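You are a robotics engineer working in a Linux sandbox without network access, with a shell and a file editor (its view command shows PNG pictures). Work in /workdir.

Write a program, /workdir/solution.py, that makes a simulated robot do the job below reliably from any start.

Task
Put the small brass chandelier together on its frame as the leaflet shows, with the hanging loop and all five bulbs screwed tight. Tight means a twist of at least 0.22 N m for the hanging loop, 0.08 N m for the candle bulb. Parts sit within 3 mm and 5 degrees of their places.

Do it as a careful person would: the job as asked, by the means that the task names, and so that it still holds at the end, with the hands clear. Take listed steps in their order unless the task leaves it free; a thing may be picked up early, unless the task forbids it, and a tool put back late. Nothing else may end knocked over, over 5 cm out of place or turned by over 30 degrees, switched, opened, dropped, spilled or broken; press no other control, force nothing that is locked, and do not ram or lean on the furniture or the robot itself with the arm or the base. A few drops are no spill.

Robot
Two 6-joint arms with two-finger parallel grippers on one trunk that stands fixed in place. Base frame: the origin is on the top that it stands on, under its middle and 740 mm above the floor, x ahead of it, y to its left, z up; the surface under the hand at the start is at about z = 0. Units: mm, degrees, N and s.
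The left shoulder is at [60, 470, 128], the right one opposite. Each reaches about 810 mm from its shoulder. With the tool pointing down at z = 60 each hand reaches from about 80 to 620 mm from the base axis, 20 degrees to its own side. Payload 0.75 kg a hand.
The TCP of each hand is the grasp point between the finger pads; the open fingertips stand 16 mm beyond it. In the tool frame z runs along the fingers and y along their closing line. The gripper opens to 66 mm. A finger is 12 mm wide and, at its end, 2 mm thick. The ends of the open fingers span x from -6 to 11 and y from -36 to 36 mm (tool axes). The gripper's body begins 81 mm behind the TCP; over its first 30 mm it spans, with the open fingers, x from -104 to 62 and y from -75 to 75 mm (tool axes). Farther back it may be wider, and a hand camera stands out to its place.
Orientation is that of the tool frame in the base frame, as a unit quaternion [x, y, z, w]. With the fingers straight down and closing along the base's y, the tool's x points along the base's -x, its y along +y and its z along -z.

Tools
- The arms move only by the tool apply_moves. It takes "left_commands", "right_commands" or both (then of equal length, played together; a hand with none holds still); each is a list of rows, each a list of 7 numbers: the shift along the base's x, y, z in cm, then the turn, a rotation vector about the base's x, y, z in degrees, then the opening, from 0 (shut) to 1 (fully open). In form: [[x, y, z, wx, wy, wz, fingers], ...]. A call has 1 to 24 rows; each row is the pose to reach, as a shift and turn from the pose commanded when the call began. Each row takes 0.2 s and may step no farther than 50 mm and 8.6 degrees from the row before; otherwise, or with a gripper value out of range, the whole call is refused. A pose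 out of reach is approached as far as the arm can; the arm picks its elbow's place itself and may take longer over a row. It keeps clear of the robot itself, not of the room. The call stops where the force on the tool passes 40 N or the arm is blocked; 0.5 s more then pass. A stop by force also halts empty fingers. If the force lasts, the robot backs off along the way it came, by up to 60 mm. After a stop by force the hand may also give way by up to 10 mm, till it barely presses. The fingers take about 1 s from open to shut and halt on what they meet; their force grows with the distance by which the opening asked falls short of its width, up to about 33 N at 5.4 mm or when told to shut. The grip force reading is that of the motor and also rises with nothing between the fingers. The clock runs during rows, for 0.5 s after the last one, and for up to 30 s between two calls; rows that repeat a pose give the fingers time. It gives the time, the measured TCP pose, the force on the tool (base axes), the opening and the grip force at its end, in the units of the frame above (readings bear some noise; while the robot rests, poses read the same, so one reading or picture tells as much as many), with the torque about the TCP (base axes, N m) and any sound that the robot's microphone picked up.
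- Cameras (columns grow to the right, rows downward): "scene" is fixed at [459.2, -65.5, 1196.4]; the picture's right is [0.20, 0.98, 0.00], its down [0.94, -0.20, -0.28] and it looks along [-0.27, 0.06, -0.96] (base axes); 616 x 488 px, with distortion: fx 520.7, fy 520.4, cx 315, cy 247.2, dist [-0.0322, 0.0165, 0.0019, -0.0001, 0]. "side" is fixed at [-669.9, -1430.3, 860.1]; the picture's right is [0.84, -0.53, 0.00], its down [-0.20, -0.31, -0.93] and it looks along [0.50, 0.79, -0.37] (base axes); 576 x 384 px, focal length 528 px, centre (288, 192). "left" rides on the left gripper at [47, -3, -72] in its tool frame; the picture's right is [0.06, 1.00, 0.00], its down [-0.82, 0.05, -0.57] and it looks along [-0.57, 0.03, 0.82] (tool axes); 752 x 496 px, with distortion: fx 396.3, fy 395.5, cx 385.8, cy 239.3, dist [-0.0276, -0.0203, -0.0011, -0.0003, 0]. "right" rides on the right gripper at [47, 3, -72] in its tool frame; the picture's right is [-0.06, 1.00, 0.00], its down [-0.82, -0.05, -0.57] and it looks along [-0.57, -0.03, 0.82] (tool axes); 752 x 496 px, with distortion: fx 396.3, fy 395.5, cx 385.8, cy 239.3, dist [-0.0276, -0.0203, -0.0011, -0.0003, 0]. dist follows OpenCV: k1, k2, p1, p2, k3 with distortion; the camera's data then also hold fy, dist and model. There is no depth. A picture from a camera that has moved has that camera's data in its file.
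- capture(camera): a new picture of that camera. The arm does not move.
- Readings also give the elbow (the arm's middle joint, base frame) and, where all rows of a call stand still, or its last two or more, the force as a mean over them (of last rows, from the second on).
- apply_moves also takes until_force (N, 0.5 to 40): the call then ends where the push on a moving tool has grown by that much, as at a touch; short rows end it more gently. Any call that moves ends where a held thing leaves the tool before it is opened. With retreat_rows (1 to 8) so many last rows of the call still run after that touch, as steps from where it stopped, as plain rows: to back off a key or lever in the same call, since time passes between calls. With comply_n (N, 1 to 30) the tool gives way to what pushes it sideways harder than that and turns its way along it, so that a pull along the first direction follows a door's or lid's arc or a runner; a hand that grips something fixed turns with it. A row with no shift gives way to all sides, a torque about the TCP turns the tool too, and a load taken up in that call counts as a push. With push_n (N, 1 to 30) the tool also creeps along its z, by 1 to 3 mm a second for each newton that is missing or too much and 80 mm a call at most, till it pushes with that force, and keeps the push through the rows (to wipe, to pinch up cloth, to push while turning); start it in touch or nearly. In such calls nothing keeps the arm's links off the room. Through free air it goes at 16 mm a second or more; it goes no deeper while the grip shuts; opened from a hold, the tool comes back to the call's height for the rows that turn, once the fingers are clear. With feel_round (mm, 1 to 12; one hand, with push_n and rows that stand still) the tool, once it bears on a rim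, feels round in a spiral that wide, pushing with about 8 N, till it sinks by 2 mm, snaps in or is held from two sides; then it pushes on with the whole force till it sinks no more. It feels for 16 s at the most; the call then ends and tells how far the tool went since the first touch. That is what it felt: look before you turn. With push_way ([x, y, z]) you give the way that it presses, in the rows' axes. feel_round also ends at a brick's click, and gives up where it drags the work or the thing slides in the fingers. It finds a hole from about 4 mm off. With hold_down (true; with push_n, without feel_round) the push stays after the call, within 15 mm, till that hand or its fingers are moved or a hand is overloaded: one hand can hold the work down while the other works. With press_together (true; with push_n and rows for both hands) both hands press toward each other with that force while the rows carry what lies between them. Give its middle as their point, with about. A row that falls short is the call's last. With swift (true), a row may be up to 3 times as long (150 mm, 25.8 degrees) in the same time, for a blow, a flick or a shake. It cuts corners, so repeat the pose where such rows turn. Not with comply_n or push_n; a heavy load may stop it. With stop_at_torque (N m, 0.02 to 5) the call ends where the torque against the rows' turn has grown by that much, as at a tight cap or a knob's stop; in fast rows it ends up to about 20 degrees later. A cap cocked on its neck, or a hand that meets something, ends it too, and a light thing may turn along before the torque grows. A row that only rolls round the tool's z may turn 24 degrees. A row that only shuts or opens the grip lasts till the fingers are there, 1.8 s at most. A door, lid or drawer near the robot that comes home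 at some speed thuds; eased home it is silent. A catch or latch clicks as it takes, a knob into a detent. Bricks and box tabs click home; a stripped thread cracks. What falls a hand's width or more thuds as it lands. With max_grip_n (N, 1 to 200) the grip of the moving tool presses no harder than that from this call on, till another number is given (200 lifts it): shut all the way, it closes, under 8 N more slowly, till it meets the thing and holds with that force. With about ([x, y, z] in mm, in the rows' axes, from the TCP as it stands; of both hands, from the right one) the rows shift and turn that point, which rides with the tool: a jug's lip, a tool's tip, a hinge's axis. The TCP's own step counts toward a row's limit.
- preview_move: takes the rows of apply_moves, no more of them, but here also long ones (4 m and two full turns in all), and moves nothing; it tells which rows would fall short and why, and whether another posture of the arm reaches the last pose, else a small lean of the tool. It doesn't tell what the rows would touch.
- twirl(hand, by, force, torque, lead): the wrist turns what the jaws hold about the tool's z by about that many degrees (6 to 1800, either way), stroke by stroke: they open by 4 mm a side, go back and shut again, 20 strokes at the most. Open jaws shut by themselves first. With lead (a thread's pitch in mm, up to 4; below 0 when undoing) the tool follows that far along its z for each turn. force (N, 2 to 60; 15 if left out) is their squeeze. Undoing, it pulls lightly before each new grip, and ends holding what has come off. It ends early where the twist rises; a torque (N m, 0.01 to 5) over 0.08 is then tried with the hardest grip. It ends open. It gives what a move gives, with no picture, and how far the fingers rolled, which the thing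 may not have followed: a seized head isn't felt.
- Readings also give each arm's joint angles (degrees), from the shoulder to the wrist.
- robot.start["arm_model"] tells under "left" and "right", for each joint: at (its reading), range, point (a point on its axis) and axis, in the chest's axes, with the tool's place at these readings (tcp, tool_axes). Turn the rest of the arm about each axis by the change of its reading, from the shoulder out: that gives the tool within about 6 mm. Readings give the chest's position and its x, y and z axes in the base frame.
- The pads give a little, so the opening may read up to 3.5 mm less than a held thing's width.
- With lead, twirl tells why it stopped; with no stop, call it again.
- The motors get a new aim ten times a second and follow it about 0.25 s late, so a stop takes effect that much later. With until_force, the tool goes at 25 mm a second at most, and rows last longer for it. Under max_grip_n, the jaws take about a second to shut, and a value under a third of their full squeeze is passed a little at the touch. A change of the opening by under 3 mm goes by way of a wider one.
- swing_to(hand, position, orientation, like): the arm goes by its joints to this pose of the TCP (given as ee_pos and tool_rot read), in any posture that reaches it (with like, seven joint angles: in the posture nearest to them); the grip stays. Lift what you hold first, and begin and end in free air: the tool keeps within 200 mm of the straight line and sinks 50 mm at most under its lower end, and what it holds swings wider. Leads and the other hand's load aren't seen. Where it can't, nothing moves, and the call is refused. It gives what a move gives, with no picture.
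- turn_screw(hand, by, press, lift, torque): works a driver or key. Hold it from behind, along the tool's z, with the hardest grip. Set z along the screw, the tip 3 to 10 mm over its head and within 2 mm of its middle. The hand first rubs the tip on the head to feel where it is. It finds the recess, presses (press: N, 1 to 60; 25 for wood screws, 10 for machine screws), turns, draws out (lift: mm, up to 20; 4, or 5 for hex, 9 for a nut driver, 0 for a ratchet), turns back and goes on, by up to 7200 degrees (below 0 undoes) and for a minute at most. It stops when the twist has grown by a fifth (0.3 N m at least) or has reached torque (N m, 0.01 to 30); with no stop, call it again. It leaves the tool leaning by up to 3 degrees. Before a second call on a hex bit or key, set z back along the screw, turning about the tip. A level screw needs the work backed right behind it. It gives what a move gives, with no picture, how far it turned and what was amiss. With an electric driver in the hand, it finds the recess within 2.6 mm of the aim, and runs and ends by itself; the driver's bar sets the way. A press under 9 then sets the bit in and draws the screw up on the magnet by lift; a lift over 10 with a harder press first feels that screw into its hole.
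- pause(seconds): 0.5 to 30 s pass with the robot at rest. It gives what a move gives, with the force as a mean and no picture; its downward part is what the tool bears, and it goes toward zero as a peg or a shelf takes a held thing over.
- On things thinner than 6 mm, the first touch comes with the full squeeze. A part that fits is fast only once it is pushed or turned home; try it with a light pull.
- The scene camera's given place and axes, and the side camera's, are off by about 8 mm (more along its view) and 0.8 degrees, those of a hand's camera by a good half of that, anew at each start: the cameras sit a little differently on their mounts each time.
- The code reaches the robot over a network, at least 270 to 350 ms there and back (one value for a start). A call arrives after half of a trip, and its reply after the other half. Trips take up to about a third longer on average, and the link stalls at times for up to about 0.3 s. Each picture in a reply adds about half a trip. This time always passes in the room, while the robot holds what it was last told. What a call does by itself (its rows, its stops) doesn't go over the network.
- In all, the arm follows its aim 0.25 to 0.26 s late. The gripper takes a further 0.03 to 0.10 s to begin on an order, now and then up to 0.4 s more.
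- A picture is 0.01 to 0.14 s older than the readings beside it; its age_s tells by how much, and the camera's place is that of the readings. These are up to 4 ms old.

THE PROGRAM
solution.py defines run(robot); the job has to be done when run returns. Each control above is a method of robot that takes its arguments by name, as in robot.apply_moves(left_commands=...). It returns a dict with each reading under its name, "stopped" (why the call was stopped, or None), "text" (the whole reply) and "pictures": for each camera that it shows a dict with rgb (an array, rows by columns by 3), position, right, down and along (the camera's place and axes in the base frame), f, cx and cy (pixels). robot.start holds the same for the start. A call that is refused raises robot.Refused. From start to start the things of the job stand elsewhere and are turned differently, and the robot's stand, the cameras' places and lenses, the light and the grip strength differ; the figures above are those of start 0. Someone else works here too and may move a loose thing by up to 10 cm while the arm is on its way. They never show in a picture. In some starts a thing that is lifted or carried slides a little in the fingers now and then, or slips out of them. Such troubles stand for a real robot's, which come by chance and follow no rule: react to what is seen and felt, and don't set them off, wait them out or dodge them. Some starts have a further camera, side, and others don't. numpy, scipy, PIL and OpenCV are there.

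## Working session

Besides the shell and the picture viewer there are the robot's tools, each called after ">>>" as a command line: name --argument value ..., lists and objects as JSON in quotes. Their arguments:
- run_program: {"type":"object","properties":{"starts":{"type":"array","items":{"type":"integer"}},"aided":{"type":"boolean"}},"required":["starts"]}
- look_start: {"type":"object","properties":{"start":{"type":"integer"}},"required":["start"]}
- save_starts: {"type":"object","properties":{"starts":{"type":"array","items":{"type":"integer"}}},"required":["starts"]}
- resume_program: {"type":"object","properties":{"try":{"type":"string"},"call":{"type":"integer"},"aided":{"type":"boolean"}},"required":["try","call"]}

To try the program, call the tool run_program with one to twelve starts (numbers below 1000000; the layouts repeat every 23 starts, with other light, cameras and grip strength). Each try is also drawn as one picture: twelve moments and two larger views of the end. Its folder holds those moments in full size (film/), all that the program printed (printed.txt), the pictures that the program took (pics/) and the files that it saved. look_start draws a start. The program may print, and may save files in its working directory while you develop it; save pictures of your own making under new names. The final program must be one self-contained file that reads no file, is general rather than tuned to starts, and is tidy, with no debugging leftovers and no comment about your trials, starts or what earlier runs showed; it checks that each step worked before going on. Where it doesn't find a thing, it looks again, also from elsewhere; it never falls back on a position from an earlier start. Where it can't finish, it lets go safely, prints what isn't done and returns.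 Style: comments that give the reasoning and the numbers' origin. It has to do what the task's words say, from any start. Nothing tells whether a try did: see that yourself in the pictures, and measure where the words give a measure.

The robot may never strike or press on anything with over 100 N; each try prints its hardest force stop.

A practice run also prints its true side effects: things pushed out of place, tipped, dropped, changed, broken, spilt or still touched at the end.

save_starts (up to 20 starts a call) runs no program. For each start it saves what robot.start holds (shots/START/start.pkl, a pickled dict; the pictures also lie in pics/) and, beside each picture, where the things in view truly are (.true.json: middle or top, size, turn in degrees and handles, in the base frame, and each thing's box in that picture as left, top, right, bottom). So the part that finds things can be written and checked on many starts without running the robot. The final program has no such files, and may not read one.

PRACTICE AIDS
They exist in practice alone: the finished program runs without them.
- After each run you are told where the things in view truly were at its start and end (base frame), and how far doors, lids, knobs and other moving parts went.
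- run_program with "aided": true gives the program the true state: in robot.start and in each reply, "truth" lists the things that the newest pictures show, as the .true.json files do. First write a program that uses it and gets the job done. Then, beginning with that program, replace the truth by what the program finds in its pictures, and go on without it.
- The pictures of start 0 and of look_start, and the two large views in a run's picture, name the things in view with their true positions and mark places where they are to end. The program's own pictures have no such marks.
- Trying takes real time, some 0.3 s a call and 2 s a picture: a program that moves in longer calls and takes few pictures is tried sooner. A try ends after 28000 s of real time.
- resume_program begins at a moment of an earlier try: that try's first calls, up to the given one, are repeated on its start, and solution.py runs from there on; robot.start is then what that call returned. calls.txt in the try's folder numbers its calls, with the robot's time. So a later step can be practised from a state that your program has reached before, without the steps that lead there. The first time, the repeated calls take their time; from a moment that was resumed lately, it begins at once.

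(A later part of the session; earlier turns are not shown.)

View /workdir/runs/039_start7001/film.png

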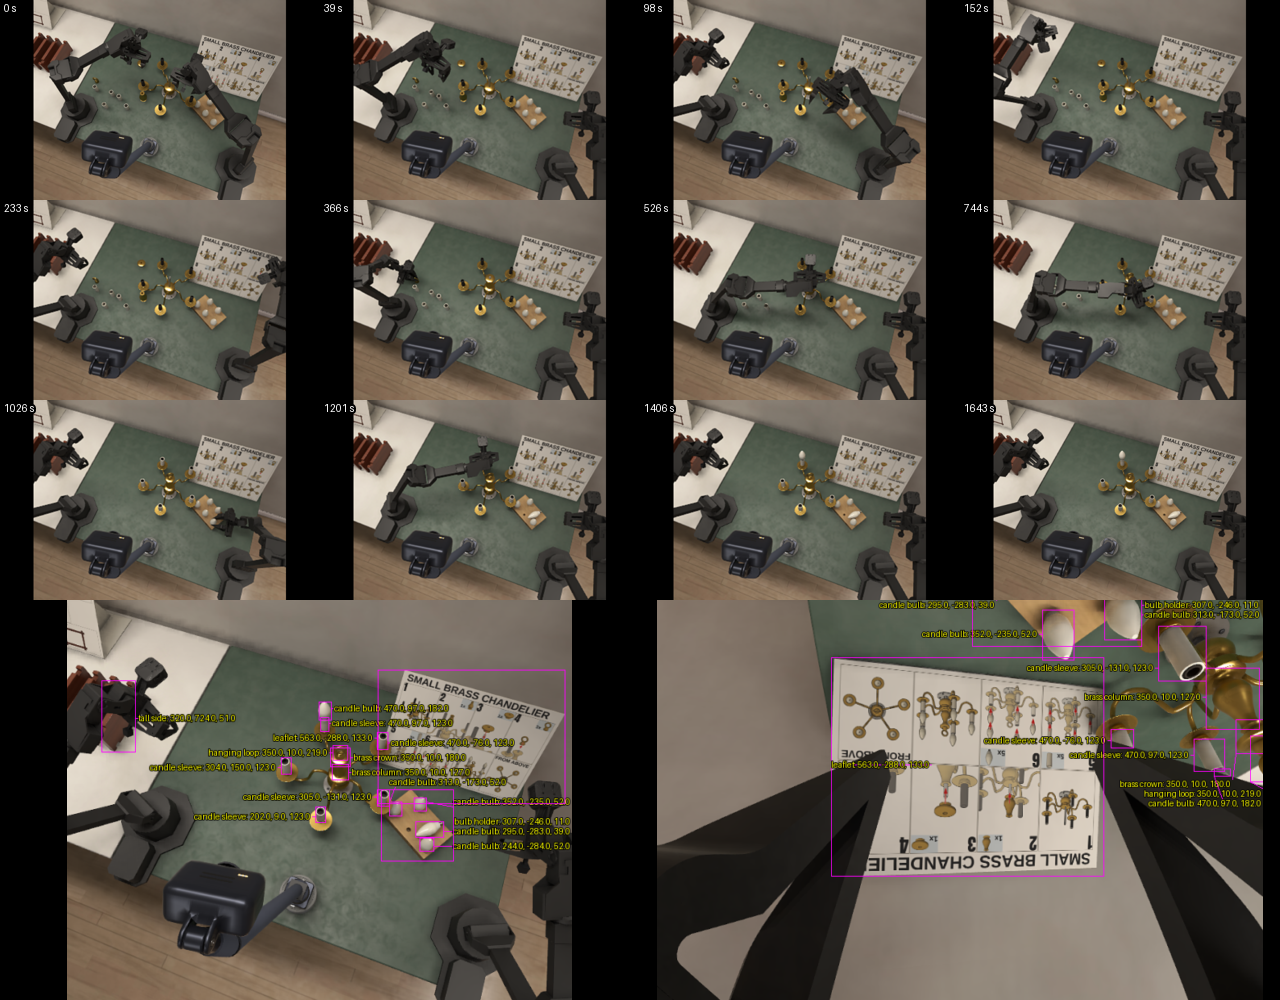

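```bash
cd /workdir; wc -l src/*.py; cat src/10_math.py src/20_kin.py src/30_shapes.py
```

```text
    91 src/10_math.py
    55 src/20_kin.py
   170 src/30_shapes.py
   188 src/40_vision.py
   160 src/50_arm.py
   130 src/60_plan.py
   197 src/70_site.py
   202 src/75_search.py
   529 src/80_hands.py
    77 src/85_leaflet.py
   144 src/90_job.py
  1943 total
"""Puts the small brass chandelier together: column, crown and hanging loop on the frame's stem,
then a sleeve and a bulb on each of its five sockets.

The frame is found first. As its shape is known, it also serves as the gauge by which the errors of
the arms' readings and of the hands' cameras are learnt. Each part is found by its outline, gripped
so that one hand can both pick it up and put it on, measured in the fingers, lowered by sight and
feel, screwed down if it has a thread, and looked at once more before the next step begins. A part
that has been moved or has slipped is sought again and picked up as it lies.
"""
import copy
from collections import namedtuple

import numpy as np
import cv2
from scipy.optimize import least_squares
from scipy.sparse.csgraph import dijkstra
from scipy.spatial import ConvexHull, cKDTree
from scipy.spatial.transform import Rotation

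HANDS = ("left", "right")
UP = np.array([0.0, 0.0, 1.0])


class Trouble(Exception):
    """A step did not work out."""


class Stuck(Trouble):
    """Trying the step again would not help."""


class Lost(Trouble):
    """A part is not where it was thought to be."""

    def __init__(self, thing):
        super().__init__(f"the {thing.kind} is not where it was")
        self.thing = thing


# ---------------------------------------------------------------- geometry
# Lengths are in mm and angles in degrees. A pose is a 4 x 4 matrix.

def unit(v):
    return v / np.maximum(np.linalg.norm(v, axis=-1, keepdims=True), 1e-9)


def pose(at=(0, 0, 0), turn=(0, 0, 0)):
    """Pose from a place and a rotation vector."""
    T = np.eye(4)
    T[:3, :3] = cv2.Rodrigues(np.radians(np.asarray(turn, float)))[0]
    T[:3, 3] = at
    return T


def spin(axis, angle):
    """Turn about x, y or z (axis 0, 1, 2); an array of angles gives an array of poses."""
    angle = np.radians(angle)
    T = np.zeros(np.shape(angle) + (4, 4))
    i, j = (axis + 1) % 3, (axis + 2) % 3
    T[..., axis, axis] = T[..., 3, 3] = 1
    T[..., i, i] = T[..., j, j] = np.cos(angle)
    T[..., j, i] = np.sin(angle)
    T[..., i, j] = -np.sin(angle)
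    return T


def inv(T):
    return np.linalg.inv(T)


def put(T, points):
    """Points given in the frame(s) T, in the outer frame."""
    return points @ np.swapaxes(T[..., :3, :3], -1, -2) + T[..., None, :3, 3]


def between(A, B):
    """Shift and rotation vector, in the outer axes, that take pose A to pose B."""
    turn = Rotation.from_matrix(B[:3, :3] @ A[:3, :3].T).as_rotvec(degrees=True)
    return np.r_[B[:3, 3] - A[:3, 3], turn]


def moved(T, step):
    """The pose T after such a shift and turn."""
    out = pose(turn=step[3:]) @ T
    out[:3, 3] = T[:3, 3] + step[:3]
    return out


def angle_between(a, b):
    return np.degrees(np.arccos(np.clip(unit(a) @ unit(b), -1, 1)))


# -------------------------------------------------------------- kinematics
# Link lengths and joint ranges as robot.start["arm_model"] gives them.

SHOULDER = {"left": np.array([60.0, 470.0, 128.0]), "right": np.array([60.0, -470.0, 128.0])}
ELBOW = np.array([59.5, 0.0, 300.0])
FOREARM, TOOL = 300.0, 199.8
JOINT_AXES = (2, 1, 1, 2, 1, 2)
JOINT_STEPS = [pose(v) for v in ([0, 0, 0], ELBOW, [0, 0, FOREARM], [0, 0, 0], [0, 0, 0], [0, 0, TOOL])]
# The ranges less a few degrees. The elbow stays 12 degrees short of straight (11) and the wrist
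# bent by 15, since small errors of the tool grow into large joint moves at those two places.
JOINT_LOW = np.array([-170, -98, 23, -170, 15, -170])
JOINT_HIGH = np.array([170, 67, 172, 170, 123, 170])
NO_ERROR = np.zeros(17)


def links(hand, q, error=NO_ERROR):
    """Poses at shoulder, elbow, wrist (three) and tool for joint angles q (..., 6).

    error: shift (3) and lean (2) of the arm's foot, then the zero error of each joint (6)."""
    T = pose(SHOULDER[hand] + error[:3], [error[3], error[4], 0])
    out = []
    for j in range(6):
        T = T @ spin(JOINT_AXES[j], q[..., j] + error[5 + j]) @ JOINT_STEPS[j]
        out.append(T)
    return out


def forward(hand, q, error=NO_ERROR):
    return links(hand, q, error)[-1]


def inverse(hand, T, error=NO_ERROR):
    """Joint angles, elbow up, for tool poses T (..., 4, 4). Out of reach, the elbow is straight."""
    T = inv(pose(SHOULDER[hand] + error[:3], [error[3], error[4], 0])) @ T
    x, y, z = np.moveaxis(T[..., :3, 3] - TOOL * T[..., :3, 2], -1, 0)
    upper, crook = np.linalg.norm(ELBOW), np.arctan2(ELBOW[0], ELBOW[2])
    bend = np.arccos(np.clip((x * x + y * y + z * z - upper ** 2 - FOREARM ** 2) / (2 * upper * FOREARM), -1, 1))
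    lift = np.arctan2(np.hypot(x, y), z) - np.arctan2(FOREARM * np.sin(bend), upper + FOREARM * np.cos(bend))
    q = np.degrees([np.arctan2(y, x), lift - crook, bend + crook])
    M = np.swapaxes(spin(2, q[0]) @ spin(1, q[1] + q[2]), -1, -2) @ T
    wrist = np.degrees([np.arctan2(M[..., 1, 2], M[..., 0, 2]), np.arccos(np.clip(M[..., 2, 2], -1, 1)),
                        np.arctan2(M[..., 2, 1], -M[..., 2, 0])])
    return np.stack([*q, *wrist], -1) - error[5:11]


def read_joints(hand, reply):
    """The readings count the left arm's three roll joints the other way round."""
    q = np.delete(np.array(reply[hand + "_joint angles"], float), 2)
    return q * ([-1, 1, 1, -1, 1, -1] if hand == "left" else 1)


def read_pose(hand, reply):
    return pose(reply[hand + "_ee_pos"], Rotation.from_quat(reply[hand + "_tool_rot"]).as_rotvec(degrees=True))


# ------------------------------------------------------------------ shapes
# A shape is a list of pieces. Each piece gives its outline as seen from an eye (points, their
# tangents and outward normals), tells which points it hides, and has a skin of points for
# keeping the arms clear of it.

def along(path, step):
    """Points about step apart on a polyline, with its direction there."""
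    path = np.asarray(path, float)
    run = np.r_[0, np.cumsum(np.linalg.norm(np.diff(path, axis=0), axis=1))]
    count = max(1, round(run[-1] / step))
    s = (np.arange(count) + 0.5) * run[-1] / count
    leg = np.searchsorted(run, s) - 1
    way = unit(path[leg + 1] - path[leg])
    return path[leg] + way * (s - run[leg])[:, None], way


def round_about(rz, phi):
    return np.c_[rz[:, 0] * np.cos(phi), rz[:, 0] * np.sin(phi), rz[:, 1]]


class Lathe:
    """A turned piece. Its profile (radius, height) runs from the bottom round the outside to the
    top; rims are the corners of the profile that show as an edge even inside the outline."""

    def __init__(self, profile, rims=(), at=(0, 0, 0)):
        self.at = np.array(at, float)
        self.profile = p = np.array(profile, float)
        self.wall, self.slope = along(p, 1.0)
        way = unit(np.diff(p, axis=0))
        self.normals = np.c_[way[:, 1], -way[:, 0]]
        bulging = [i for i in range(1, len(p) - 1) if way[i] @ self.normals[i - 1] < 0 or i in rims]
        self.corner, self.phi = np.vstack([[(i, a) for a in np.arange(0, 2 * np.pi, 1 / p[i, 0])] for i in bulging]).T
        self.corner = self.corner.astype(int)
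        self.rim = np.isin(self.corner, rims)
        rings = [(r, z, a) for r, z in along(p, 3.0)[0] for a in np.arange(0, 2 * np.pi, 3 / max(r, 1))]
        self.skin = round_about(np.array(rings), np.array(rings)[:, 2]) + self.at

    def outline(self, eye):
        x, y, height = eye - self.at
        far, side = np.hypot(x, y), np.arctan2(y, x)
        # On the wall: the two lines where the line of sight grazes it.
        normal = np.c_[self.slope[:, 1], -self.slope[:, 0]]
        cos = (normal * (self.wall - [0, height])).sum(1) / np.maximum(normal[:, 0] * far, 1e-9)
        k = np.flatnonzero(abs(cos) < 1)
        phi = side + np.r_[np.arccos(cos[k]), -np.arccos(cos[k])]
        k = np.r_[k, k]
        wall = [round_about(v[k], phi) for v in (self.wall, self.slope, normal)]
        # On a corner: where one of its two faces is turned to the eye, or on a rim both.
        at, below, above = self.profile[self.corner], self.normals[self.corner - 1], self.normals[self.corner]
        sight = np.c_[far * np.cos(self.phi), np.full(len(at), height)] - at
        faces = ((below * sight).sum(1) > 0).astype(int) + ((above * sight).sum(1) > 0)
        k = (faces == 1) | (self.rim & (faces == 2))
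        phi = side + self.phi[k]
        ring = [round_about(at[k], phi), np.c_[-np.sin(phi), np.cos(phi), 0 * phi],
                round_about(unit(below + above)[k], phi)]
        out = np.concatenate([np.stack(wall, 1), np.stack(ring, 1)])
        out[:, 0] += self.at
        return out

    def hides(self, points, eye):
        r, z = self.profile[:self.profile[:, 1].argmax() + 1].T
        z = np.maximum.accumulate(z) + 1e-6 * np.arange(len(z))
        p, way = points - self.at, unit(eye - points) + 1e-9
        # Only the stretch of each ray inside the piece's bounding cylinder is sampled.
        a, b = (way[:, :2] ** 2).sum(1), (p * way)[:, :2].sum(1)
        root = np.sqrt(np.maximum(b * b - a * ((p[:, :2] ** 2).sum(1) - r.max() ** 2), 0))
        ends = np.sort((z[[0, -1]] - p[:, 2:]) / way[:, 2:])
        first = np.max([(-b - root) / a, ends[:, 0], 0 * a + 0.5], 0)
        last = np.min([(-b + root) / a, ends[:, 1], np.linalg.norm(eye - points, axis=1)], 0)
        hidden = last > first
        t = first[hidden] + np.linspace(0.03, 0.999, 20)[:, None] * (last - first)[hidden]
        x, y, height = np.moveaxis(p[hidden] + t[..., None] * way[hidden], -1, 0)
        hidden[hidden] = (np.hypot(x, y) < np.interp(height, z, r)).any(0)
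        return hidden


class Tube:
    """A bent rod."""

    def __init__(self, path, radius):
        self.radius = radius
        self.core, self.way = along(path, 1.0)
        self.beads = self.core[::max(2, int(radius))]
        self.skin = (self.beads[:, None] + radius * np.r_[np.eye(3), -np.eye(3)]).reshape(-1, 3)

    def outline(self, eye):
        normal = unit(np.cross(self.way, self.core - eye))
        return np.concatenate([np.stack([self.core + self.radius * n, self.way, n], 1) for n in (normal, -normal)])

    def hides(self, points, eye):
        sight, beads = points - eye, self.beads - eye
        depth = unit(sight) @ beads.T
        miss = (beads ** 2).sum(1) - depth ** 2
        return ((miss < (0.9 * self.radius) ** 2) & (depth < np.linalg.norm(sight, axis=1)[:, None])).any(1)


class Block:
    """A convex solid, of which the edges along the given paths of corners show."""

    def __init__(self, corners, *paths):
        corners = np.array(corners, float)
        hull = ConvexHull(corners)
        self.planes = hull.equations
        self.core, self.way = np.concatenate([along(corners[list(path)], 1.0) for path in paths], axis=1)
        self.out = unit(self.core - corners.mean(0))
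        self.skin = np.vstack([along([p, q], 5.0)[0] for a, b, c in corners[hull.simplices]
                               for p, q in np.linspace([a, a + 0.1], [b, c], int(np.linalg.norm([b - a, c - a]) / 6))])

    def outline(self, eye):
        return np.stack([self.core, self.way, self.out], 1)

    def hides(self, points, eye):
        start, end = (v @ self.planes[:, :3].T + self.planes[:, 3] for v in (points, eye))
        cut = start / (start - end + 1e-9)
        return np.where(start > end, cut, 0).max(1).clip(0) < np.where(start < end, cut, 1).min(1).clip(None, 1)


class Shape:
    def __init__(self, *pieces):
        self.pieces = pieces
        self.skin = np.vstack([piece.skin for piece in pieces])
        self.middle = (self.skin.min(0) + self.skin.max(0)) / 2
        self.size = np.linalg.norm(self.skin - self.middle, axis=1).max()

    def hides(self, T, points, eye):
        """Which points, given in the outer frame, the shape at T hides from the eye."""
        points, eye = put(inv(T), points), put(inv(T), eye[None])[0]
        near = np.linalg.norm(np.cross(unit(points - eye), self.middle - eye), axis=1) < self.size + 2
        if near.any():
            near[near] = np.any([piece.hides(points[near], eye) for piece in self.pieces], 0)
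        return near


# All sizes below were measured by fitting these outlines to pictures from many sides.
# The origin of each shape is the middle of its foot.
SOCKET_CIRCLE, SOCKET_TOP, CUP_TOP, STEM_TOP, HUB_TOP = 148.0, 151.5, 93.0, 201.9, 86.3
SOCKETS = [spin(2, 180 - 72 * k) @ pose([SOCKET_CIRCLE, 0, 0]) for k in range(5)]
BRANCH = [(30.5, 0, 77.1), (42.5, 0, 93), (52.3, 0, 96.2), (69.1, 0, 97.1), (74, 0, 89.6), (89.2, 0, 41),
          (105.5, 0, 28.7), (120.1, 0, 27.2), (137, 0, 36.5), (145.7, 0, 52.5), (148.9, 0, 77.4)]
FRAME = Shape(
    Lathe([(0, 1.4), (44.2, 1.4), (44.2, 5.2), (0, 5.2)]),
    Lathe([(0, 16.2), (14.7, 20.3), (27.2, 30.6), (33.4, 41.8), (30.5, 53.3), (22.2, 59.4), (0, 59.4)]),
    Lathe([(0, 67.8), (30.7, 67.8), (30.7, 81.9), (21.5, HUB_TOP), (0, HUB_TOP)]),
    Lathe([(0, HUB_TOP), (4.9, HUB_TOP), (4.9, 199.3), (4.1, STEM_TOP), (0, STEM_TOP)]),
    *[piece for S in SOCKETS for piece in (
        Tube(put(S @ pose([-SOCKET_CIRCLE, 0, 0]), np.array(BRANCH)), 3.8),
        Lathe([(0, 77.1), (10.7, 77.1), (31.6, 81.5), (31.6, 82), (0, 82)], at=S[:3, 3]),
        Lathe([(0, 81.8), (6, 81.8), (10.8, 87.4), (14.1, 92), (0, 92)], rims=[3], at=S[:3, 3]),
        Lathe([(0, CUP_TOP), (9, CUP_TOP), (9, 149.5), (7.6, SOCKET_TOP), (0, SOCKET_TOP)], at=S[:3, 3]))])
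RING = np.array([(15.45 * np.cos(a), 0, 33.9 + 15.45 * np.sin(a)) for a in np.linspace(0, 2 * np.pi, 41)])
SHAPES = {
    "column": Shape(Lathe([(0, 0), (19.9, 0), (19.6, 0.4), (16.6, 3.1), (14.5, 6), (13.8, 9), (14.4, 12.5),
                           (18.6, 16.5), (21.4, 21), (22.4, 25.5), (22.7, 29.5), (21.5, 34.5), (17.7, 43.5),
                           (13.8, 53.5), (11.7, 61.5), (10.2, 67.5), (9.7, 73.5), (10.6, 78.5), (12.9, 81.7),
                           (5.4, 81.7), (5.4, 70), (0, 70)], rims=[18, 19])),
    "crown": Shape(Lathe([(0, 0), (6.2, 0), (13.8, 0), (12.1, 2.7), (11.9, 7.4), (14.7, 9.1), (19, 11.1), (24.9, 14),
                          (25.8, 16.3), (25.5, 19.7), (22.6, 21.5), (13.9, 23.4), (5.4, 23.7), (5.4, 12), (0, 12)],
                         rims=[1, 2, 4, 7, 12])),
    "loop": Shape(Lathe([(0, 0), (12.9, 0), (11.7, 6.5), (9.9, 13.2), (4.5, 20), (0, 20)], rims=[3]), Tube(RING, 3.3)),
    "sleeve": Shape(Lathe([(0, 0), (12.05, 0), (12.05, 57.4), (10, 57.4), (10, 45), (0, 45)], rims=[2, 3])),
    "bulb": Shape(Lathe([(0, 0), (2.5, 0), (6, 3.5), (6, 14), (9.1, 14), (11.1, 21), (12.3, 25), (15.3, 32), (16.8, 39),
                         (17.1, 46), (16.7, 54), (14.3, 63), (11.5, 71), (8, 79), (3, 87.7), (0, 87.7)])),
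    # An A3 sheet that leans back on a stand, and the board in which the bulbs stand.
    "leaflet": Shape(Block([(-210, -96, 2), (210, -96, 2), (210, 55, 265), (-210, 55, 265), (-210, 96, 0),
                            (210, 96, 0)], (0, 1, 2, 3, 0))),
    "holder": Shape(Block([(x, y, z) for z in (0, 22) for x, y in ((-90, -57.5), (90, -57.5), (90, 57.5), (-90, 57.5))],
                          (0, 1, 2, 3, 0), (4, 5, 6, 7, 4))),
}
```

```bash
cd /workdir; cat src/80_hands.py
```

```text
# ---------------------------------------------------------- handling a part

YAWS = np.arange(-180, 180, 7.5)
# How a part is gripped: at which height over its foot, how far along the fingers, how wide it is
# there, with what force, the hand's best pitch, and the yaws and pitches to choose from. At 45
# degrees the hand's camera looks level and sees the part's foot well; from higher up it sees a
# part's rim as an ellipse, which tells its tilt. The loop is held by the flat sides of its ring. As the
# fingers meet at their ends first, they reach through to its far side, above its foot; they hide
# the foot if the pitch is under 30 degrees.
Grip = namedtuple("Grip", "height depth width force pitch yaws pitches")
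PITCHES = span(65, 5.0)
GRIPS = {"column": Grip(28, 6, 45, 200, 45, YAWS, PITCHES), "crown": Grip(18, 6, 51, 200, 35, YAWS, PITCHES),
         "loop": Grip(42.5, -10, 6.6, 200, 45, (-180, 0), PITCHES[PITCHES >= 30]),
         "sleeve": Grip(40, 6, 24, 20, 30, YAWS, PITCHES), "bulb": Grip(46, 6, 34, 15, 20, YAWS, PITCHES)}
# A loop that lies is taken by its foot, at such pitches that the fingers pass the ring. Across its
# ring it swings easily, so that grip serves only to set it down elsewhere.
BY_RING = Grip(34, 1, 36, 200, 45, (-90, 90), PITCHES[PITCHES >= 0])
BY_FOOT = Grip(8, 8, 23, 200, 70, (-90, 90), np.array([65.0, 70, 75, 80, 90, 100, 110, 120]))
# A crown that lies on its head has its rim 5 mm over the table, so only the fingers' ends can take it.
BY_RIM = GRIPS["crown"]._replace(height=14.5)
# How a part is screwed: the thread's lead, the hand's pitches to choose from, the grip, the twist
# that counts as tight, and the opening on the way back. The twist is twice the one asked for,
# since the joints' friction shows in its reading; the grip lets the fingers slip soon beyond it.
Thread = namedtuple("Thread", "lead pitches force twist opening")
THREADS = {"loop": Thread(1.5, (45, 50, 55), 26, 0.45, 66), "bulb": Thread(2.54, (0, 10, 20, 30, 45), 25, 0.25, 56)}
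# A part is lifted clear of the table; a bulb has to go straight up till it is out of its 14 mm hole.
LIFT, FIRST_LIFT = 50 * UP, 18 * UP
FIRST_TURN, LAST_TURN = 60, 15  # to start a thread, and to try whether it is tight
# With the play of the part and of the pads, a part that is on reads up to 5 mm off its place's axis.
# One that has gone down beside its stem or socket pushes the hand farther aside.
MOST_OFF = 6.5


class Place:
    """Where a part goes: its pose when it is home, and the heights of its foot when it meets the
    stem or socket and when it will sink no farther without being turned."""

    def __init__(self, name, kind, seat, mouth, rest):
        self.name, self.kind, self.seat, self.mouth, self.rest = name, kind, seat, mouth, rest
        self.thing, self.done, self.tried = None, False, []

    def at(self, z):
        return raised(self.seat, z - self.seat[2, 3])


def grip_on(how, yaw, pitch, shallower=0):
    """The tool's pose in the frame of the part that it grips."""
    return pose([0, 0, how.height]) @ hand_pose(yaw, pitch) @ pose([-1, 0, -how.depth - shallower])


def open_for(width):
    return min(FULL_WIDTH, max(width, 24) + 22)


def raised(T, height):
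    return pose([0, 0, height]) @ T


def drawn_back(tool, share=1.0):
    """The tool on its way from a grip: back along the fingers, and a little up."""
    return raised(tool, 15 * share) @ pose([0, 0, -55 * share])


def rate(room, tools, width):
    """How good each chain of tool poses (a list of arrays of poses) is: clear of things and of the
    joints' ends. Below 0 it can't be done."""
    q = room.arm.joints_for(np.stack(tools, -3))
    slack = np.minimum(q - JOINT_LOW, JOINT_HIGH - q).min((-1, -2))
    ok = (slack > 1) & (abs(np.diff(q, axis=-2)).max((-1, -2)) < 70)
    gap = np.full(ok.shape, -99.0)
    gap[ok] = room.clearance(q[ok].reshape(-1, 6), width, limit=14).reshape(-1, len(tools)).min(1)
    return np.where(gap > 2, gap + 0.3 * np.minimum(slack, 25), -99)


def rate_pick(room, tools, how, lift=LIFT):
    """The same for reaching in to these grips and lifting, or the other way round."""
    way = [drawn_back(tools), drawn_back(tools, 0.5), tools, pose(lift / 2) @ tools, pose(lift) @ tools]
    return rate(room, way, open_for(how.width))


class Fitting:
    """The part that an arm holds, near its place. Heights are those of the part's foot."""

    def __init__(self, arm, place, yaw):
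        self.arm, self.place, self.yaw = arm, place, yaw
        self.error = np.eye(4)  # of the arm at this very place, as the shift that the frame seems to have

    def tool(self, z, turn=0):
        return self.error @ self.place.at(z) @ spin(2, self.yaw - turn) @ inv(self.arm.held.in_hand)

    def foot(self):
        """How far the part is off its place's axis, and its height."""
        x, y, z = (inv(self.error @ self.place.at(0)) @ self.arm.tool @ self.arm.held.in_hand)[:3, 3]
        return np.hypot(x, y), z

    def height(self):
        return self.foot()[1]

    def tell(self, tag):  #DBG
        F = inv(self.error @ self.place.at(self.place.mouth)) @ self.arm.tool @ self.arm.held.in_hand; note("  ", tag, F[:3, 3], "tilt", F[:2, 2] * 57.3, "F", self.arm.force, "w", self.arm.width)  #DBG

    def go(self, z, turn=0, speed=5, touching=True):
        self.arm.follow(self.arm.straight(self.tool(z, turn)), speed, touching)

    def hover(self):
        """Centres the part over the mouth, and tells whether that has worked. Friction makes the
        hand miss its height by up to 7 mm; a part that touches already is not drawn off again."""
        arm, mouth = self.arm, self.place.mouth
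        self.go(mouth + 8, speed=10, touching=False)
        for _ in range(6):
            off, z = self.foot()
            upright = np.linalg.norm(between(arm.tool, self.tool(z))[3:]) < 1
            if (off < 0.8 and upright) or (off < 2.5 and z < mouth + 0.5):
                break
            arm.follow([arm.joints_for(self.tool(np.clip(z, mouth + 6, mouth + 9)))])
        self.tell("over")  #DBG
        return self.foot()[0] < 3

    def lower(self):
        """Lowers the part till it rests, and tells whether it has gone on."""
        place = self.place
        self.go(place.mouth - 8)
        self.tell("down")  #DBG
        if self.height() > place.mouth - 3:
            self.arm.feel_round()
            self.tell("felt")  #DBG
        if place.kind in THREADS:
            return self.foot()[0] < MOST_OFF and self.start_thread()
        if self.height() < place.mouth - 3:
            self.go(place.rest - 4, speed=10)
            self.tell("home")  #DBG
        # If it binds this far down, it slides home once it is let go.
        return self.foot()[0] < MOST_OFF and self.height() < place.rest + 15

    def start_thread(self):
        """Turned a little under light pressure, a part that has taken the thread resists a pull.
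        The pull grows till it reads more than the joints' friction does."""
        arm, rest = self.arm, self.place.rest
        self.go(rest - 5)
        arm.follow(arm.joints_for(self.tool(rest - 5, np.linspace(0, FIRST_TURN, 15))), touching=True)
        low = self.height()
        self.tell("turned")  #DBG
        for pull in (10, 14, 18, 22) if low > rest - 7 else ():
            self.go(low + pull, FIRST_TURN)
            self.tell("pulled")  #DBG
            if self.height() > low + 4:
                break
            if arm.force[2] < -4:
                return True
        return False

    def comes_off(self):
        """Lifts the part for another try. One that stays down has caught its thread after all."""
        for z in (12, 22):
            self.go(self.place.mouth + z, speed=10)
        self.tell("lifted")  #DBG
        return self.height() > self.place.mouth + 6 or self.place.kind not in THREADS


class Hands(Search):
    """Picking a part up, putting it on and screwing it down."""

    # -- choosing a grip

    def rate_place(self, arm, place, in_hand, width):
        """Rates, for each of YAWS, putting on a part that is held so (in_hand may be an array of poses)."""
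        def tool(z, turn=0):
            return place.at(z) @ spin(2, YAWS - turn) @ inv(in_hand)[..., None, :, :]

        turns = np.linspace(0, FIRST_TURN, 4) if place.kind in THREADS else [0]
        chain = [tool(place.mouth + 25), tool(place.mouth), *[tool(place.rest, turn) for turn in turns]]
        chain += [drawn_back(chain[-1], 0.5), drawn_back(chain[-1])]
        return rate(self.room(arm), chain, open_for(width))

    def lift_way(self, thing):
        """The shift that lifts a part as straight up as the frame's dishes allow; None if it lies under them."""
        frame, skin = cKDTree(put(self.frame, FRAME.skin)), put(thing.T, thing.shape.skin[::5])

        def gaps(lift):
            points = skin + np.linspace(FIRST_LIFT, lift, 15)[:, None]
            return frame.query(points, distance_upper_bound=5)[0].min(1).clip(0, 5)

        lifts = grid(span(24, 8), span(24, 8), [LIFT[2]])
        lift = max(lifts, key=lambda lift: gaps(lift).mean() - np.linalg.norm(lift[:2]) / 30)
        return lift if thing.T[2, 2] > 0.9 or gaps(lift).min() > 1.5 else None

    def ways(self, things):
        """Those of the parts that can be lifted, each with its pose and the way to grip it."""
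        for thing in things:
            kind, thing.lift = thing.kind, self.lift_way(thing)
            if thing.lift is None:
                continue
            lies, on_head = thing.T[2, 2] < 0.9, thing.T[2, 2] < -0.9
            how = BY_FOOT if lies and kind == "loop" else BY_RIM if on_head and kind == "crown" else GRIPS[kind]
            yield thing, thing.T, how
            if lies and kind == "sleeve":  # it goes on either way up
                yield thing, thing.T @ pose(thing.shape.middle) @ spin(0, 180) @ pose(-thing.shape.middle), how

    def rate_grips(self, arm, place, thing, T, how, pitches):
        """Grips on a part at the pose T and their scores, by depth, pitch and yaw. A shallow grip is
        less firm, but keeps the fingertips off the table beside a part that lies, and off the arm's foot."""
        grips = np.array([grip_on(how, how.yaws, pitches[:, None], shallower) for shallower in (0, 5)])
        score = rate_pick(self.room(arm, thing), T @ grips, how, thing.lift) - np.array([0, 5])[:, None, None]
        for failed in place.tried:  # within some 25 degrees of a grip that came to nothing
            score -= 20 * (np.linalg.norm((T @ grips - failed)[..., :3, :] * [100, 100, 100, 1], axis=(-1, -2)) < 60)
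        return grips, score

    def choose_grip(self, place):
        """The arm, part, its pose and the grip with which it is best both picked up and put in this place."""
        best, ways = (-50, None), list(self.ways(self.loose(place.kind)))
        for arm in self.arms:
            placings = {}
            for thing, T, how in ways:
                if how.width not in placings:
                    placing = self.rate_place(arm, place, inv(grip_on(how, 0, how.pitches)), how.width).max(1)
                    placings[how.width] = placing - 0.15 * abs(how.pitches - how.pitch)
                placing = placings[how.width]
                if placing.max() > -50:
                    grips, score = self.rate_grips(arm, place, thing, T, how, how.pitches[placing > -50])
                    score = score + placing[placing > -50, None]
                    if score.max() > best[0]:
                        best = score.max(), (arm, thing, T, how, grips.reshape(-1, 4, 4)[score.argmax()])
        if best[1]: note("GRIP", place.name, best[1][0].hand, best[1][2][:3, 3], "up", best[1][2][2, 2], "pitch", angle_between(best[1][4][:3, 2], -UP) * -np.sign(best[1][4][2, 0]), "depth", put(inv(best[1][4]), np.array([[0, 0, best[1][3].height]]))[0, 2], "score", best[0])  #DBG
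        return best[1]

    def free_spots(self, arm, thing):
        """Three places, well apart, with most room for a part where the arm reaches best."""
        spots = grid(np.arange(60, 440, 30.0), span(420, 30), [thing.shape.size])
        spots = spots[abs(np.linalg.norm((spots - SHOULDER[arm.hand])[:, :2], axis=1) - 310) < 60]
        space = self.room(arm).tree.query(spots)[0]
        for _ in range(3):
            spot = spots[space.argmax()]
            space = np.minimum(space, np.linalg.norm(spots - spot, axis=1))
            yield spot * [1, 1, 0]

    def choose_shift(self, place, things):
        """The same as choose_grip, and a pose to set the part down in where there is room: as upright
        as the hand can turn it, and across the arm's line. Tipped by 20 degrees, the loop and the
        crown right themselves; a crown that lies on its head is first put on its side."""
        best, ways = (-50, None, None), list(self.ways(things))
        for arm in self.arms:
            for thing, T, how in ways + [(thing, T, BY_RING) for thing, T, how in ways if how is GRIPS["loop"]]:
                pitches = np.r_[-how.pitches, how.pitches] if thing.kind == "loop" else span(180, 10.0)
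                grips, score = self.rate_grips(arm, place, thing, T, how, pitches)
                order = np.argsort(-score.ravel())[:(score > -50).sum()]
                order = order[::len(order) // 80 + 1]
                grips, score = grips.reshape(-1, 4, 4)[order], score.ravel()[order]
                tilts = {"bulb": [], "loop": [0, 20, -20], "crown": [0, 20, 55, 75, 87]}.get(thing.kind, [0])
                rests = np.array([*spin(2, FULL_TURN) @ pose(-self.middle(thing) * [1, 1, 0]) @ T,
                                  *tipped(thing.kind, tilts, FULL_TURN)])
                for spot in self.free_spots(arm, thing) if len(grips) else ():
                    goals, across = pose(spot) @ rests, unit(np.cross(SHOULDER[arm.hand] - spot, UP))
                    upright = goals[:, 2, 2]
                    merit = 60 * (1 + upright * abs(upright)) + 15 * abs(goals[:, :3, 2] @ across)
                    if thing.kind == "loop":  # the wrist reaches its ring best if that stands across, too
                        merit += 20 * abs(goals[:, :3, 0] @ across) * upright
                    total = score + rate_pick(self.room(arm, thing), goals[:, None] @ grips, how)
                    total = np.where(total > -50, total + merit[:, None], -99)
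                    i, j = np.unravel_index(total.argmax(), total.shape)
                    if total[i, j] > best[0]:
                        best = total[i, j], (arm, thing, T, how, grips[j]), goals[i]
        if best[1]: note("SHIFT", best[1][0].hand, best[1][2][:3, 3], "up", best[1][2][2, 2], "pitch", angle_between(best[1][4][:3, 2], -UP) * -np.sign(best[1][4][2, 0]), "to", best[2][:3, 3], best[2][:3, 2], best[0])  #DBG
        return best[1:]

    def choose_push(self, place):
        """The arm, the part, and the tool's poses before and after a stroke of the shut fingers along
        the table, which takes the part to where it has most room and is well in reach."""
        best = (-50, None)
        hands = hand_pose(*grid(FULL_TURN, span(60, 20)).T) @ pose([0, 0, -16])  # about the fingertips
        for thing in self.loose(place.kind):
            middle = self.middle(thing)
            skin = put(thing.T, thing.shape.skin[::10])
            for arm in self.arms:
                room, full_room = self.room(arm, thing), self.room(arm)
                for way in spin(2, FULL_TURN)[:, :3, 0]:
                    gaps = room.tree.query(skin + way * np.arange(0, 80, 5)[:, None, None])[0].min(1)
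                    # Fingers that lean over the part would pin it to the table.
                    behind = middle + way * (((skin - middle) @ way).min() - 15)
                    starts = pose([*behind[:2], skin[:, 2].min() + 7]) @ hands[hands[:, :3, 2] @ way > -0.5]
                    starts_score = rate(full_room, [drawn_back(starts), drawn_back(starts, 0.5), starts], 0)
                    for length in (40, 75):
                        if gaps[:length // 5 + 1].min() < min(gaps[0] - 1, 5) or starts_score.max() < 0:
                            continue
                        halves, ends = (pose(way * (length + 10) * share) @ starts for share in (0.5, 1))
                        goal = middle + way * length
                        space = room.tree.query(goal + UP * [[0], [60]])[0].min()
                        reach = abs(np.linalg.norm((goal - SHOULDER[arm.hand])[:2]) - 310)
                        score = np.minimum(starts_score, rate(room, [halves, ends, drawn_back(ends)], 0))
                        score = np.where(score > 0, score + min(space, 100) - 0.1 * reach, -99)
                        if score.max() > best[0]:
                            best = score.max(), (arm, thing, starts[score.argmax()], ends[score.argmax()])
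        if best[1] is None:
            raise Stuck(f"neither hand gets at the {place.kind}")
        note("PUSH", best[1][0].hand, self.middle(best[1][1]), "from", best[1][2][:3, 3], "to", best[1][3][:3, 3], "z", best[1][2][:3, 2], "score", best[0])  #DBG
        return best[1]

    def push(self, arm, thing, start, end):
        self.park(self.other(arm))
        arm.grip(0, 10)
        self.travel(arm, arm.joints_for(drawn_back(start)))
        arm.follow(arm.straight(start), speed=8)
        arm.settle(start, 1.5, tries=3)
        arm.follow(arm.straight(end), speed=4, touching=True, until_force=15)
        note(" pushed", between(end, arm.tool), arm.force)  #DBG
        thing.T = pose(between(start, arm.tool)[:3] * [1, 1, 0]) @ thing.T
        arm.relax()
        self.withdraw(arm)

    # -- picking up

    def spot(self, arm, thing):
        """Measures a part anew from close by, and tells whether it is there."""
        picture, others = arm.picture(), [(FRAME, self.frame), *self.blockers(thing)]
        pivot = pose(self.middle(thing))
        tries = pivot @ poses(grid(span(6, 1.5), span(6, 1.5), span(4.5, 1.5), [0], [0], [0])) @ inv(pivot) @ thing.T
        starts = thing.T, tries[match(picture, thing.shape, thing.T, tries, 2.5, others)[0].argmax()]
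        fit = max([Fit([picture], thing.shape, T, pivot, [4, 4, 2, 1, 1, 5], (8, 6, 4, 3, 3), others, guess=thing.T)
                   for T in starts], key=lambda fit: fit.hits)
        note(" spot", between(thing.T, fit.T), fit.seen, round(fit.share, 2), picture=picture, T=fit.T, thing=thing)  #DBG
        there = fit.share > 0.45 and fit.hits > 25
        if there:
            thing.T = fit.T
        return there

    def measure_held(self, arm, picture):
        """Measures how the part sits in the fingers, and returns how far (mm and degrees together)
        it has slid along the pads, swung between them or rolled on them."""
        thing, tool = arm.held, picture.T @ inv(arm.lens(arm.error))
        guess = tool @ thing.in_hand
        x, _, z = -thing.in_hand[:3, 2]
        pivot = tool @ pose([1, 0, thing.how.depth]) @ spin(1, np.degrees(np.arctan2(x, z)))  # z down the part
        shifts = pivot @ poses(grid(span(8, 1), span(3, 0.75), span(8, 1), [0], [0], [0])) @ inv(pivot)

        def shifted(T):
            return shifts[match(picture, thing.shape, T, shifts @ T, 2.5)[0].argmax()] @ T

        def slide(fit):
            return between(np.eye(4), inv(pivot) @ fit.T @ inv(guess) @ pivot)[:5]

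        def merit(fit):
            """A fit gains nothing by hiding its outline behind the fingers. One picture tells a swing
            only to some degrees, so it has to fit clearly better, and a small slide is the likelier."""
            cost = 0.06 * (fit not in unswung) + 0.006 * min(20, np.linalg.norm(slide(fit)))
            return fit.hits / max(fit.seen, unswung[0].seen, 1) - cost

        unswung = [Fit([picture], thing.shape, T, pivot, [3, 1.5, 3, 0.3, 0.3, 3], (8, 6, 4, 3, 3))
                   for T in (guess, shifted(guess))]
        for most in (12, 60):
            swings = pivot @ spin(1, span(most, 4)) @ inv(pivot) @ guess
            swung = [Fit([picture], thing.shape, T, pivot, [3, 1.5, 3, 2.5, 2.5, 3], (14, 12, 10, 8, 6, 4, 3, 3))
                     for T in (*swings, *map(shifted, swings))]
            fit = max(unswung + swung, key=merit)
            if fit.share > 0.75:
                break
        note(" held", slide(fit), fit.seen, round(fit.share, 2), "est tilt", angle_between(fit.T[:3, 2], UP), picture=picture, T=fit.T, thing=thing)  #DBG
        if fit.share < 0.45:
            raise Trouble(f"the {thing.kind} does not sit in the fingers as it should")
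        thing.T, thing.in_hand = fit.T, inv(tool) @ fit.T
        return np.linalg.norm(slide(fit))

    def reach_for(self, arm, thing, tool, width):
        """Takes the open fingers round a part; tool() gives their pose from what is known of the part.
        A loose one is looked at twice on the way, as someone may move it at any time."""
        self.park(self.other(arm))
        self.travel(arm, arm.joints_for(drawn_back(tool())))
        arm.grip(width)
        if not self.spot(arm, thing) and not thing.place:
            raise Lost(thing)
        arm.follow(arm.straight(tool()), speed=15)
        there = self.spot(arm, thing) or thing.place
        if there:
            arm.settle(tool(), 1.2)
        if not there or np.linalg.norm(between(arm.tool, tool())[:3]) > 6:
            self.withdraw(arm)
            raise Trouble(f"the {arm.hand} hand does not get to the {thing.kind}") if there else Lost(thing)

    def withdraw(self, arm):
        arm.follow(arm.straight(drawn_back(arm.tool)), speed=15)

    def pick(self, place, arm, thing, T, how, grip):
        thing.T, thing.how, thing.grip = T, how, grip
        place.tried.append(T @ grip)
        self.reach_for(arm, thing, lambda: thing.T @ grip, open_for(how.width))
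        arm.shut(how.force)
        note(" shut", arm.width, between(thing.T @ grip, arm.tool))  #DBG
        if not -4 < arm.width - how.width < 3:
            self.let_go(arm, how.width)
            raise Lost(thing)
        thing.in_hand, thing.spare_spot = inv(arm.tool) @ thing.T, thing.T
        arm.held = thing
        first, last = pose(FIRST_LIFT) @ arm.tool, pose(thing.lift) @ arm.tool
        arm.follow([*arm.straight(first), *arm.straight(last, first)], speed=15)
        self.measure_held(arm, arm.picture())

    def let_go(self, arm, width):
        arm.held = None
        arm.relax()
        arm.grip(open_for(max(width, arm.width)))
        self.withdraw(arm)

    def set_down(self, arm):
        """Sets the held part on its spare spot. It may hang lower in the fingers than is known, so
        the hand goes down slowly and stops at a touch."""
        thing = arm.held
        tools = thing.spare_spot @ np.array([inv(thing.in_hand), thing.grip])
        tool = tools[0 if rate_pick(self.room(arm), tools, thing.how)[0] > 0 else 1]
        self.travel(arm, arm.joints_for(raised(tool, 55)))
        if not arm.follow(arm.straight(raised(tool, 20)), speed=4, until_force=12):
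            arm.settle(raised(tool, 18), tries=3)
            arm.follow(arm.straight(raised(tool, -3)), speed=4, touching=True, until_force=12)
        note(" set down", between(tool, arm.tool), arm.force, arm.width)  #DBG
        thing.T = thing.spare_spot
        self.let_go(arm, thing.how.width)

    # -- putting on

    def carry(self, arm, place):
        """Takes the held part over its place, turned so that the hand has most room."""
        thing = arm.held
        score = self.rate_place(arm, place, thing.in_hand, thing.how.width)
        if score.max() < 0:
            raise Trouble(f"the {arm.hand} hand can't bring the {thing.kind} to its place")
        fitting = Fitting(arm, place, YAWS[(np.roll(score, 1) + 10 * score + np.roll(score, -1)).argmax()])
        self.travel(arm, arm.joints_for(fitting.tool(place.mouth + 22)))
        return fitting

    def put_on(self, arm, place):
        """Takes the held part to its place, lowers it till it rests, starts its thread if it has one, and lets go."""
        thing, fitting = arm.held, self.carry(arm, place)
        for _ in range(5):
            picture = arm.picture()
            if self.measure_held(arm, picture) > 7:
                fitting = self.carry(arm, place)
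                continue
            self.sight_frame(picture)
            fit = Fit([picture], FRAME, self.frame, place.at(place.mouth), [1, 1, 1, 0.3, 0.3, 0.3], (4, 3, 2),
                      self.blockers())
            fitting.error = fit.T @ inv(self.frame)
            note(" local", between(place.seat, fitting.error @ place.seat), fit.seen, round(fit.share, 2), picture=picture, T=fit.T)  #DBG
            if fitting.hover() and fitting.lower() or not fitting.comes_off():
                thing.place, place.thing = place, thing
                thing.T = place.at(place.rest) @ spin(2, between(place.seat, thing.T)[5])
                return self.let_go(arm, thing.how.width)
        raise Trouble(f"the {thing.kind} does not go on")

    # -- screwing

    def choose_stroke(self, place):
        """The longest clockwise turn that an arm can give the part, that arm, and its hand's first yaw and pitch."""
        best = (0, None)
        for arm in sorted(self.arms, key=lambda arm: -abs(arm.q - self.parked(arm)).max()):
            room = self.room(arm, place.thing)
            for pitch in THREADS[place.kind].pitches:
                grips = grip_on(GRIPS[place.kind], YAWS, pitch)
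                low, high = place.seat @ grips, place.at(place.rest) @ grips
                free = rate(room, [low, np.roll(high, 1, 0)], FULL_WIDTH) > 7
                starts = np.flatnonzero(rate(room, [high, drawn_back(high, 0.5), drawn_back(high)], FULL_WIDTH) > 0)
                for first in starts:
                    angle = 7.5 * np.argmin(np.r_[np.roll(free[::-1], first + 1), False])
                    # Another pitch or the other arm has to be clearly better.
                    if angle > best[0] + (0 if best[1] is arm and best[3] == pitch else 15):
                        best = (angle, arm, YAWS[first], pitch)
        if best[0] < 3 * LAST_TURN:
            raise Trouble(f"neither hand has room to turn the {place.kind}")
        note(" stroke", best[0], best[1].hand, *best[2:])  #DBG
        return best

    def screw(self, place):
        """Turns the part stroke by stroke till it is tight. Returns the arm that did it, or None."""
        thing, kind, thread, width = place.thing, place.kind, THREADS[place.kind], GRIPS[place.kind].width
        angle, arm, first, pitch = self.choose_stroke(place)
        last = first - angle + LAST_TURN

        def tool(yaw):
            return place.at(np.clip(thing.T[2, 3], place.seat[2, 3], place.rest)) @ grip_on(GRIPS[kind], yaw, pitch)

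        def sweep(start, end, **options):
            yaws = np.linspace(start, end, int(abs(end - start) / 4) + 2)[1:]
            return arm.follow(arm.joints_for(tool(yaws)), **options)

        def yaw_of(T):
            """The yaw of a hand that closes along T's y."""
            x, y, _ = place.seat[:3, :3].T @ T[:3, 1]
            return (np.degrees(np.arctan2(-x, y)) - last + 20) % 360 + last - 20

        def tight(yaw):
            """Turns on in small steps. One high reading may be chance, so it takes two."""
            high = 0
            for turn in range(3, LAST_TURN + 1, 3):
                sweep(yaw, yaw - turn, touching=True)
                note("   try", turn, arm.moment * 100, arm.width, yaw_of(arm.tool) - yaw)  #DBG
                high += arm.moment[2] > thread.twist
                if high == 2:
                    return True

        # The fingers take the loop's ring by its flat sides; shutting, they turn it the last few degrees.
        yaw = min(first, (yaw_of(thing.T) - last) % 180 + last) if kind == "loop" else first
        self.reach_for(arm, thing, lambda: tool(yaw), thread.opening)
        turns, stops = (place.rest - place.seat[2, 3]) / thread.lead, 0
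        for _ in range(int(1.6 * turns * 360 / (first - last)) + 6):
            arm.shut(thread.force)
            note("  shut", arm.width, between(tool(yaw), arm.tool), arm.moment * 100)  #DBG
            if arm.width < width - 5:
                self.let_go(arm, width)
                raise Lost(thing)
            if arm.width > width + 3 and tight(yaw):  # the ring stands askew, and the fingers can't turn it
                break
            stopped = sweep(yaw, last, touching=True, stop_at_torque=0.6 * thread.twist)
            start, yaw = yaw, yaw_of(arm.tool)
            note("  swept", start, yaw, between(tool(yaw), arm.tool), arm.force, arm.moment * 100, arm.width)  #DBG
            # A stop goes by the twist beyond the friction, and is itself over the twist asked for.
            # Weak fingers slip soon after it; then four stops in a row will do.
            stops = stops + 1 if stopped else 0
            if (stopped or arm.moment[2] > 0.6 * thread.twist) and tight(yaw) or stops == 4:
                break
            thing.T = raised(thing.T, -thread.lead * (start - yaw) / 360)
            arm.relax()
            arm.grip(thread.opening)
            sweep(yaw_of(arm.tool), first)
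            yaw = first
            arm.settle(tool(yaw), 2)
        else:
            self.let_go(arm, width)
            return None
        thing.T = place.seat @ spin(2, yaw_of(arm.tool))
        self.let_go(arm, width)
        return arm
```

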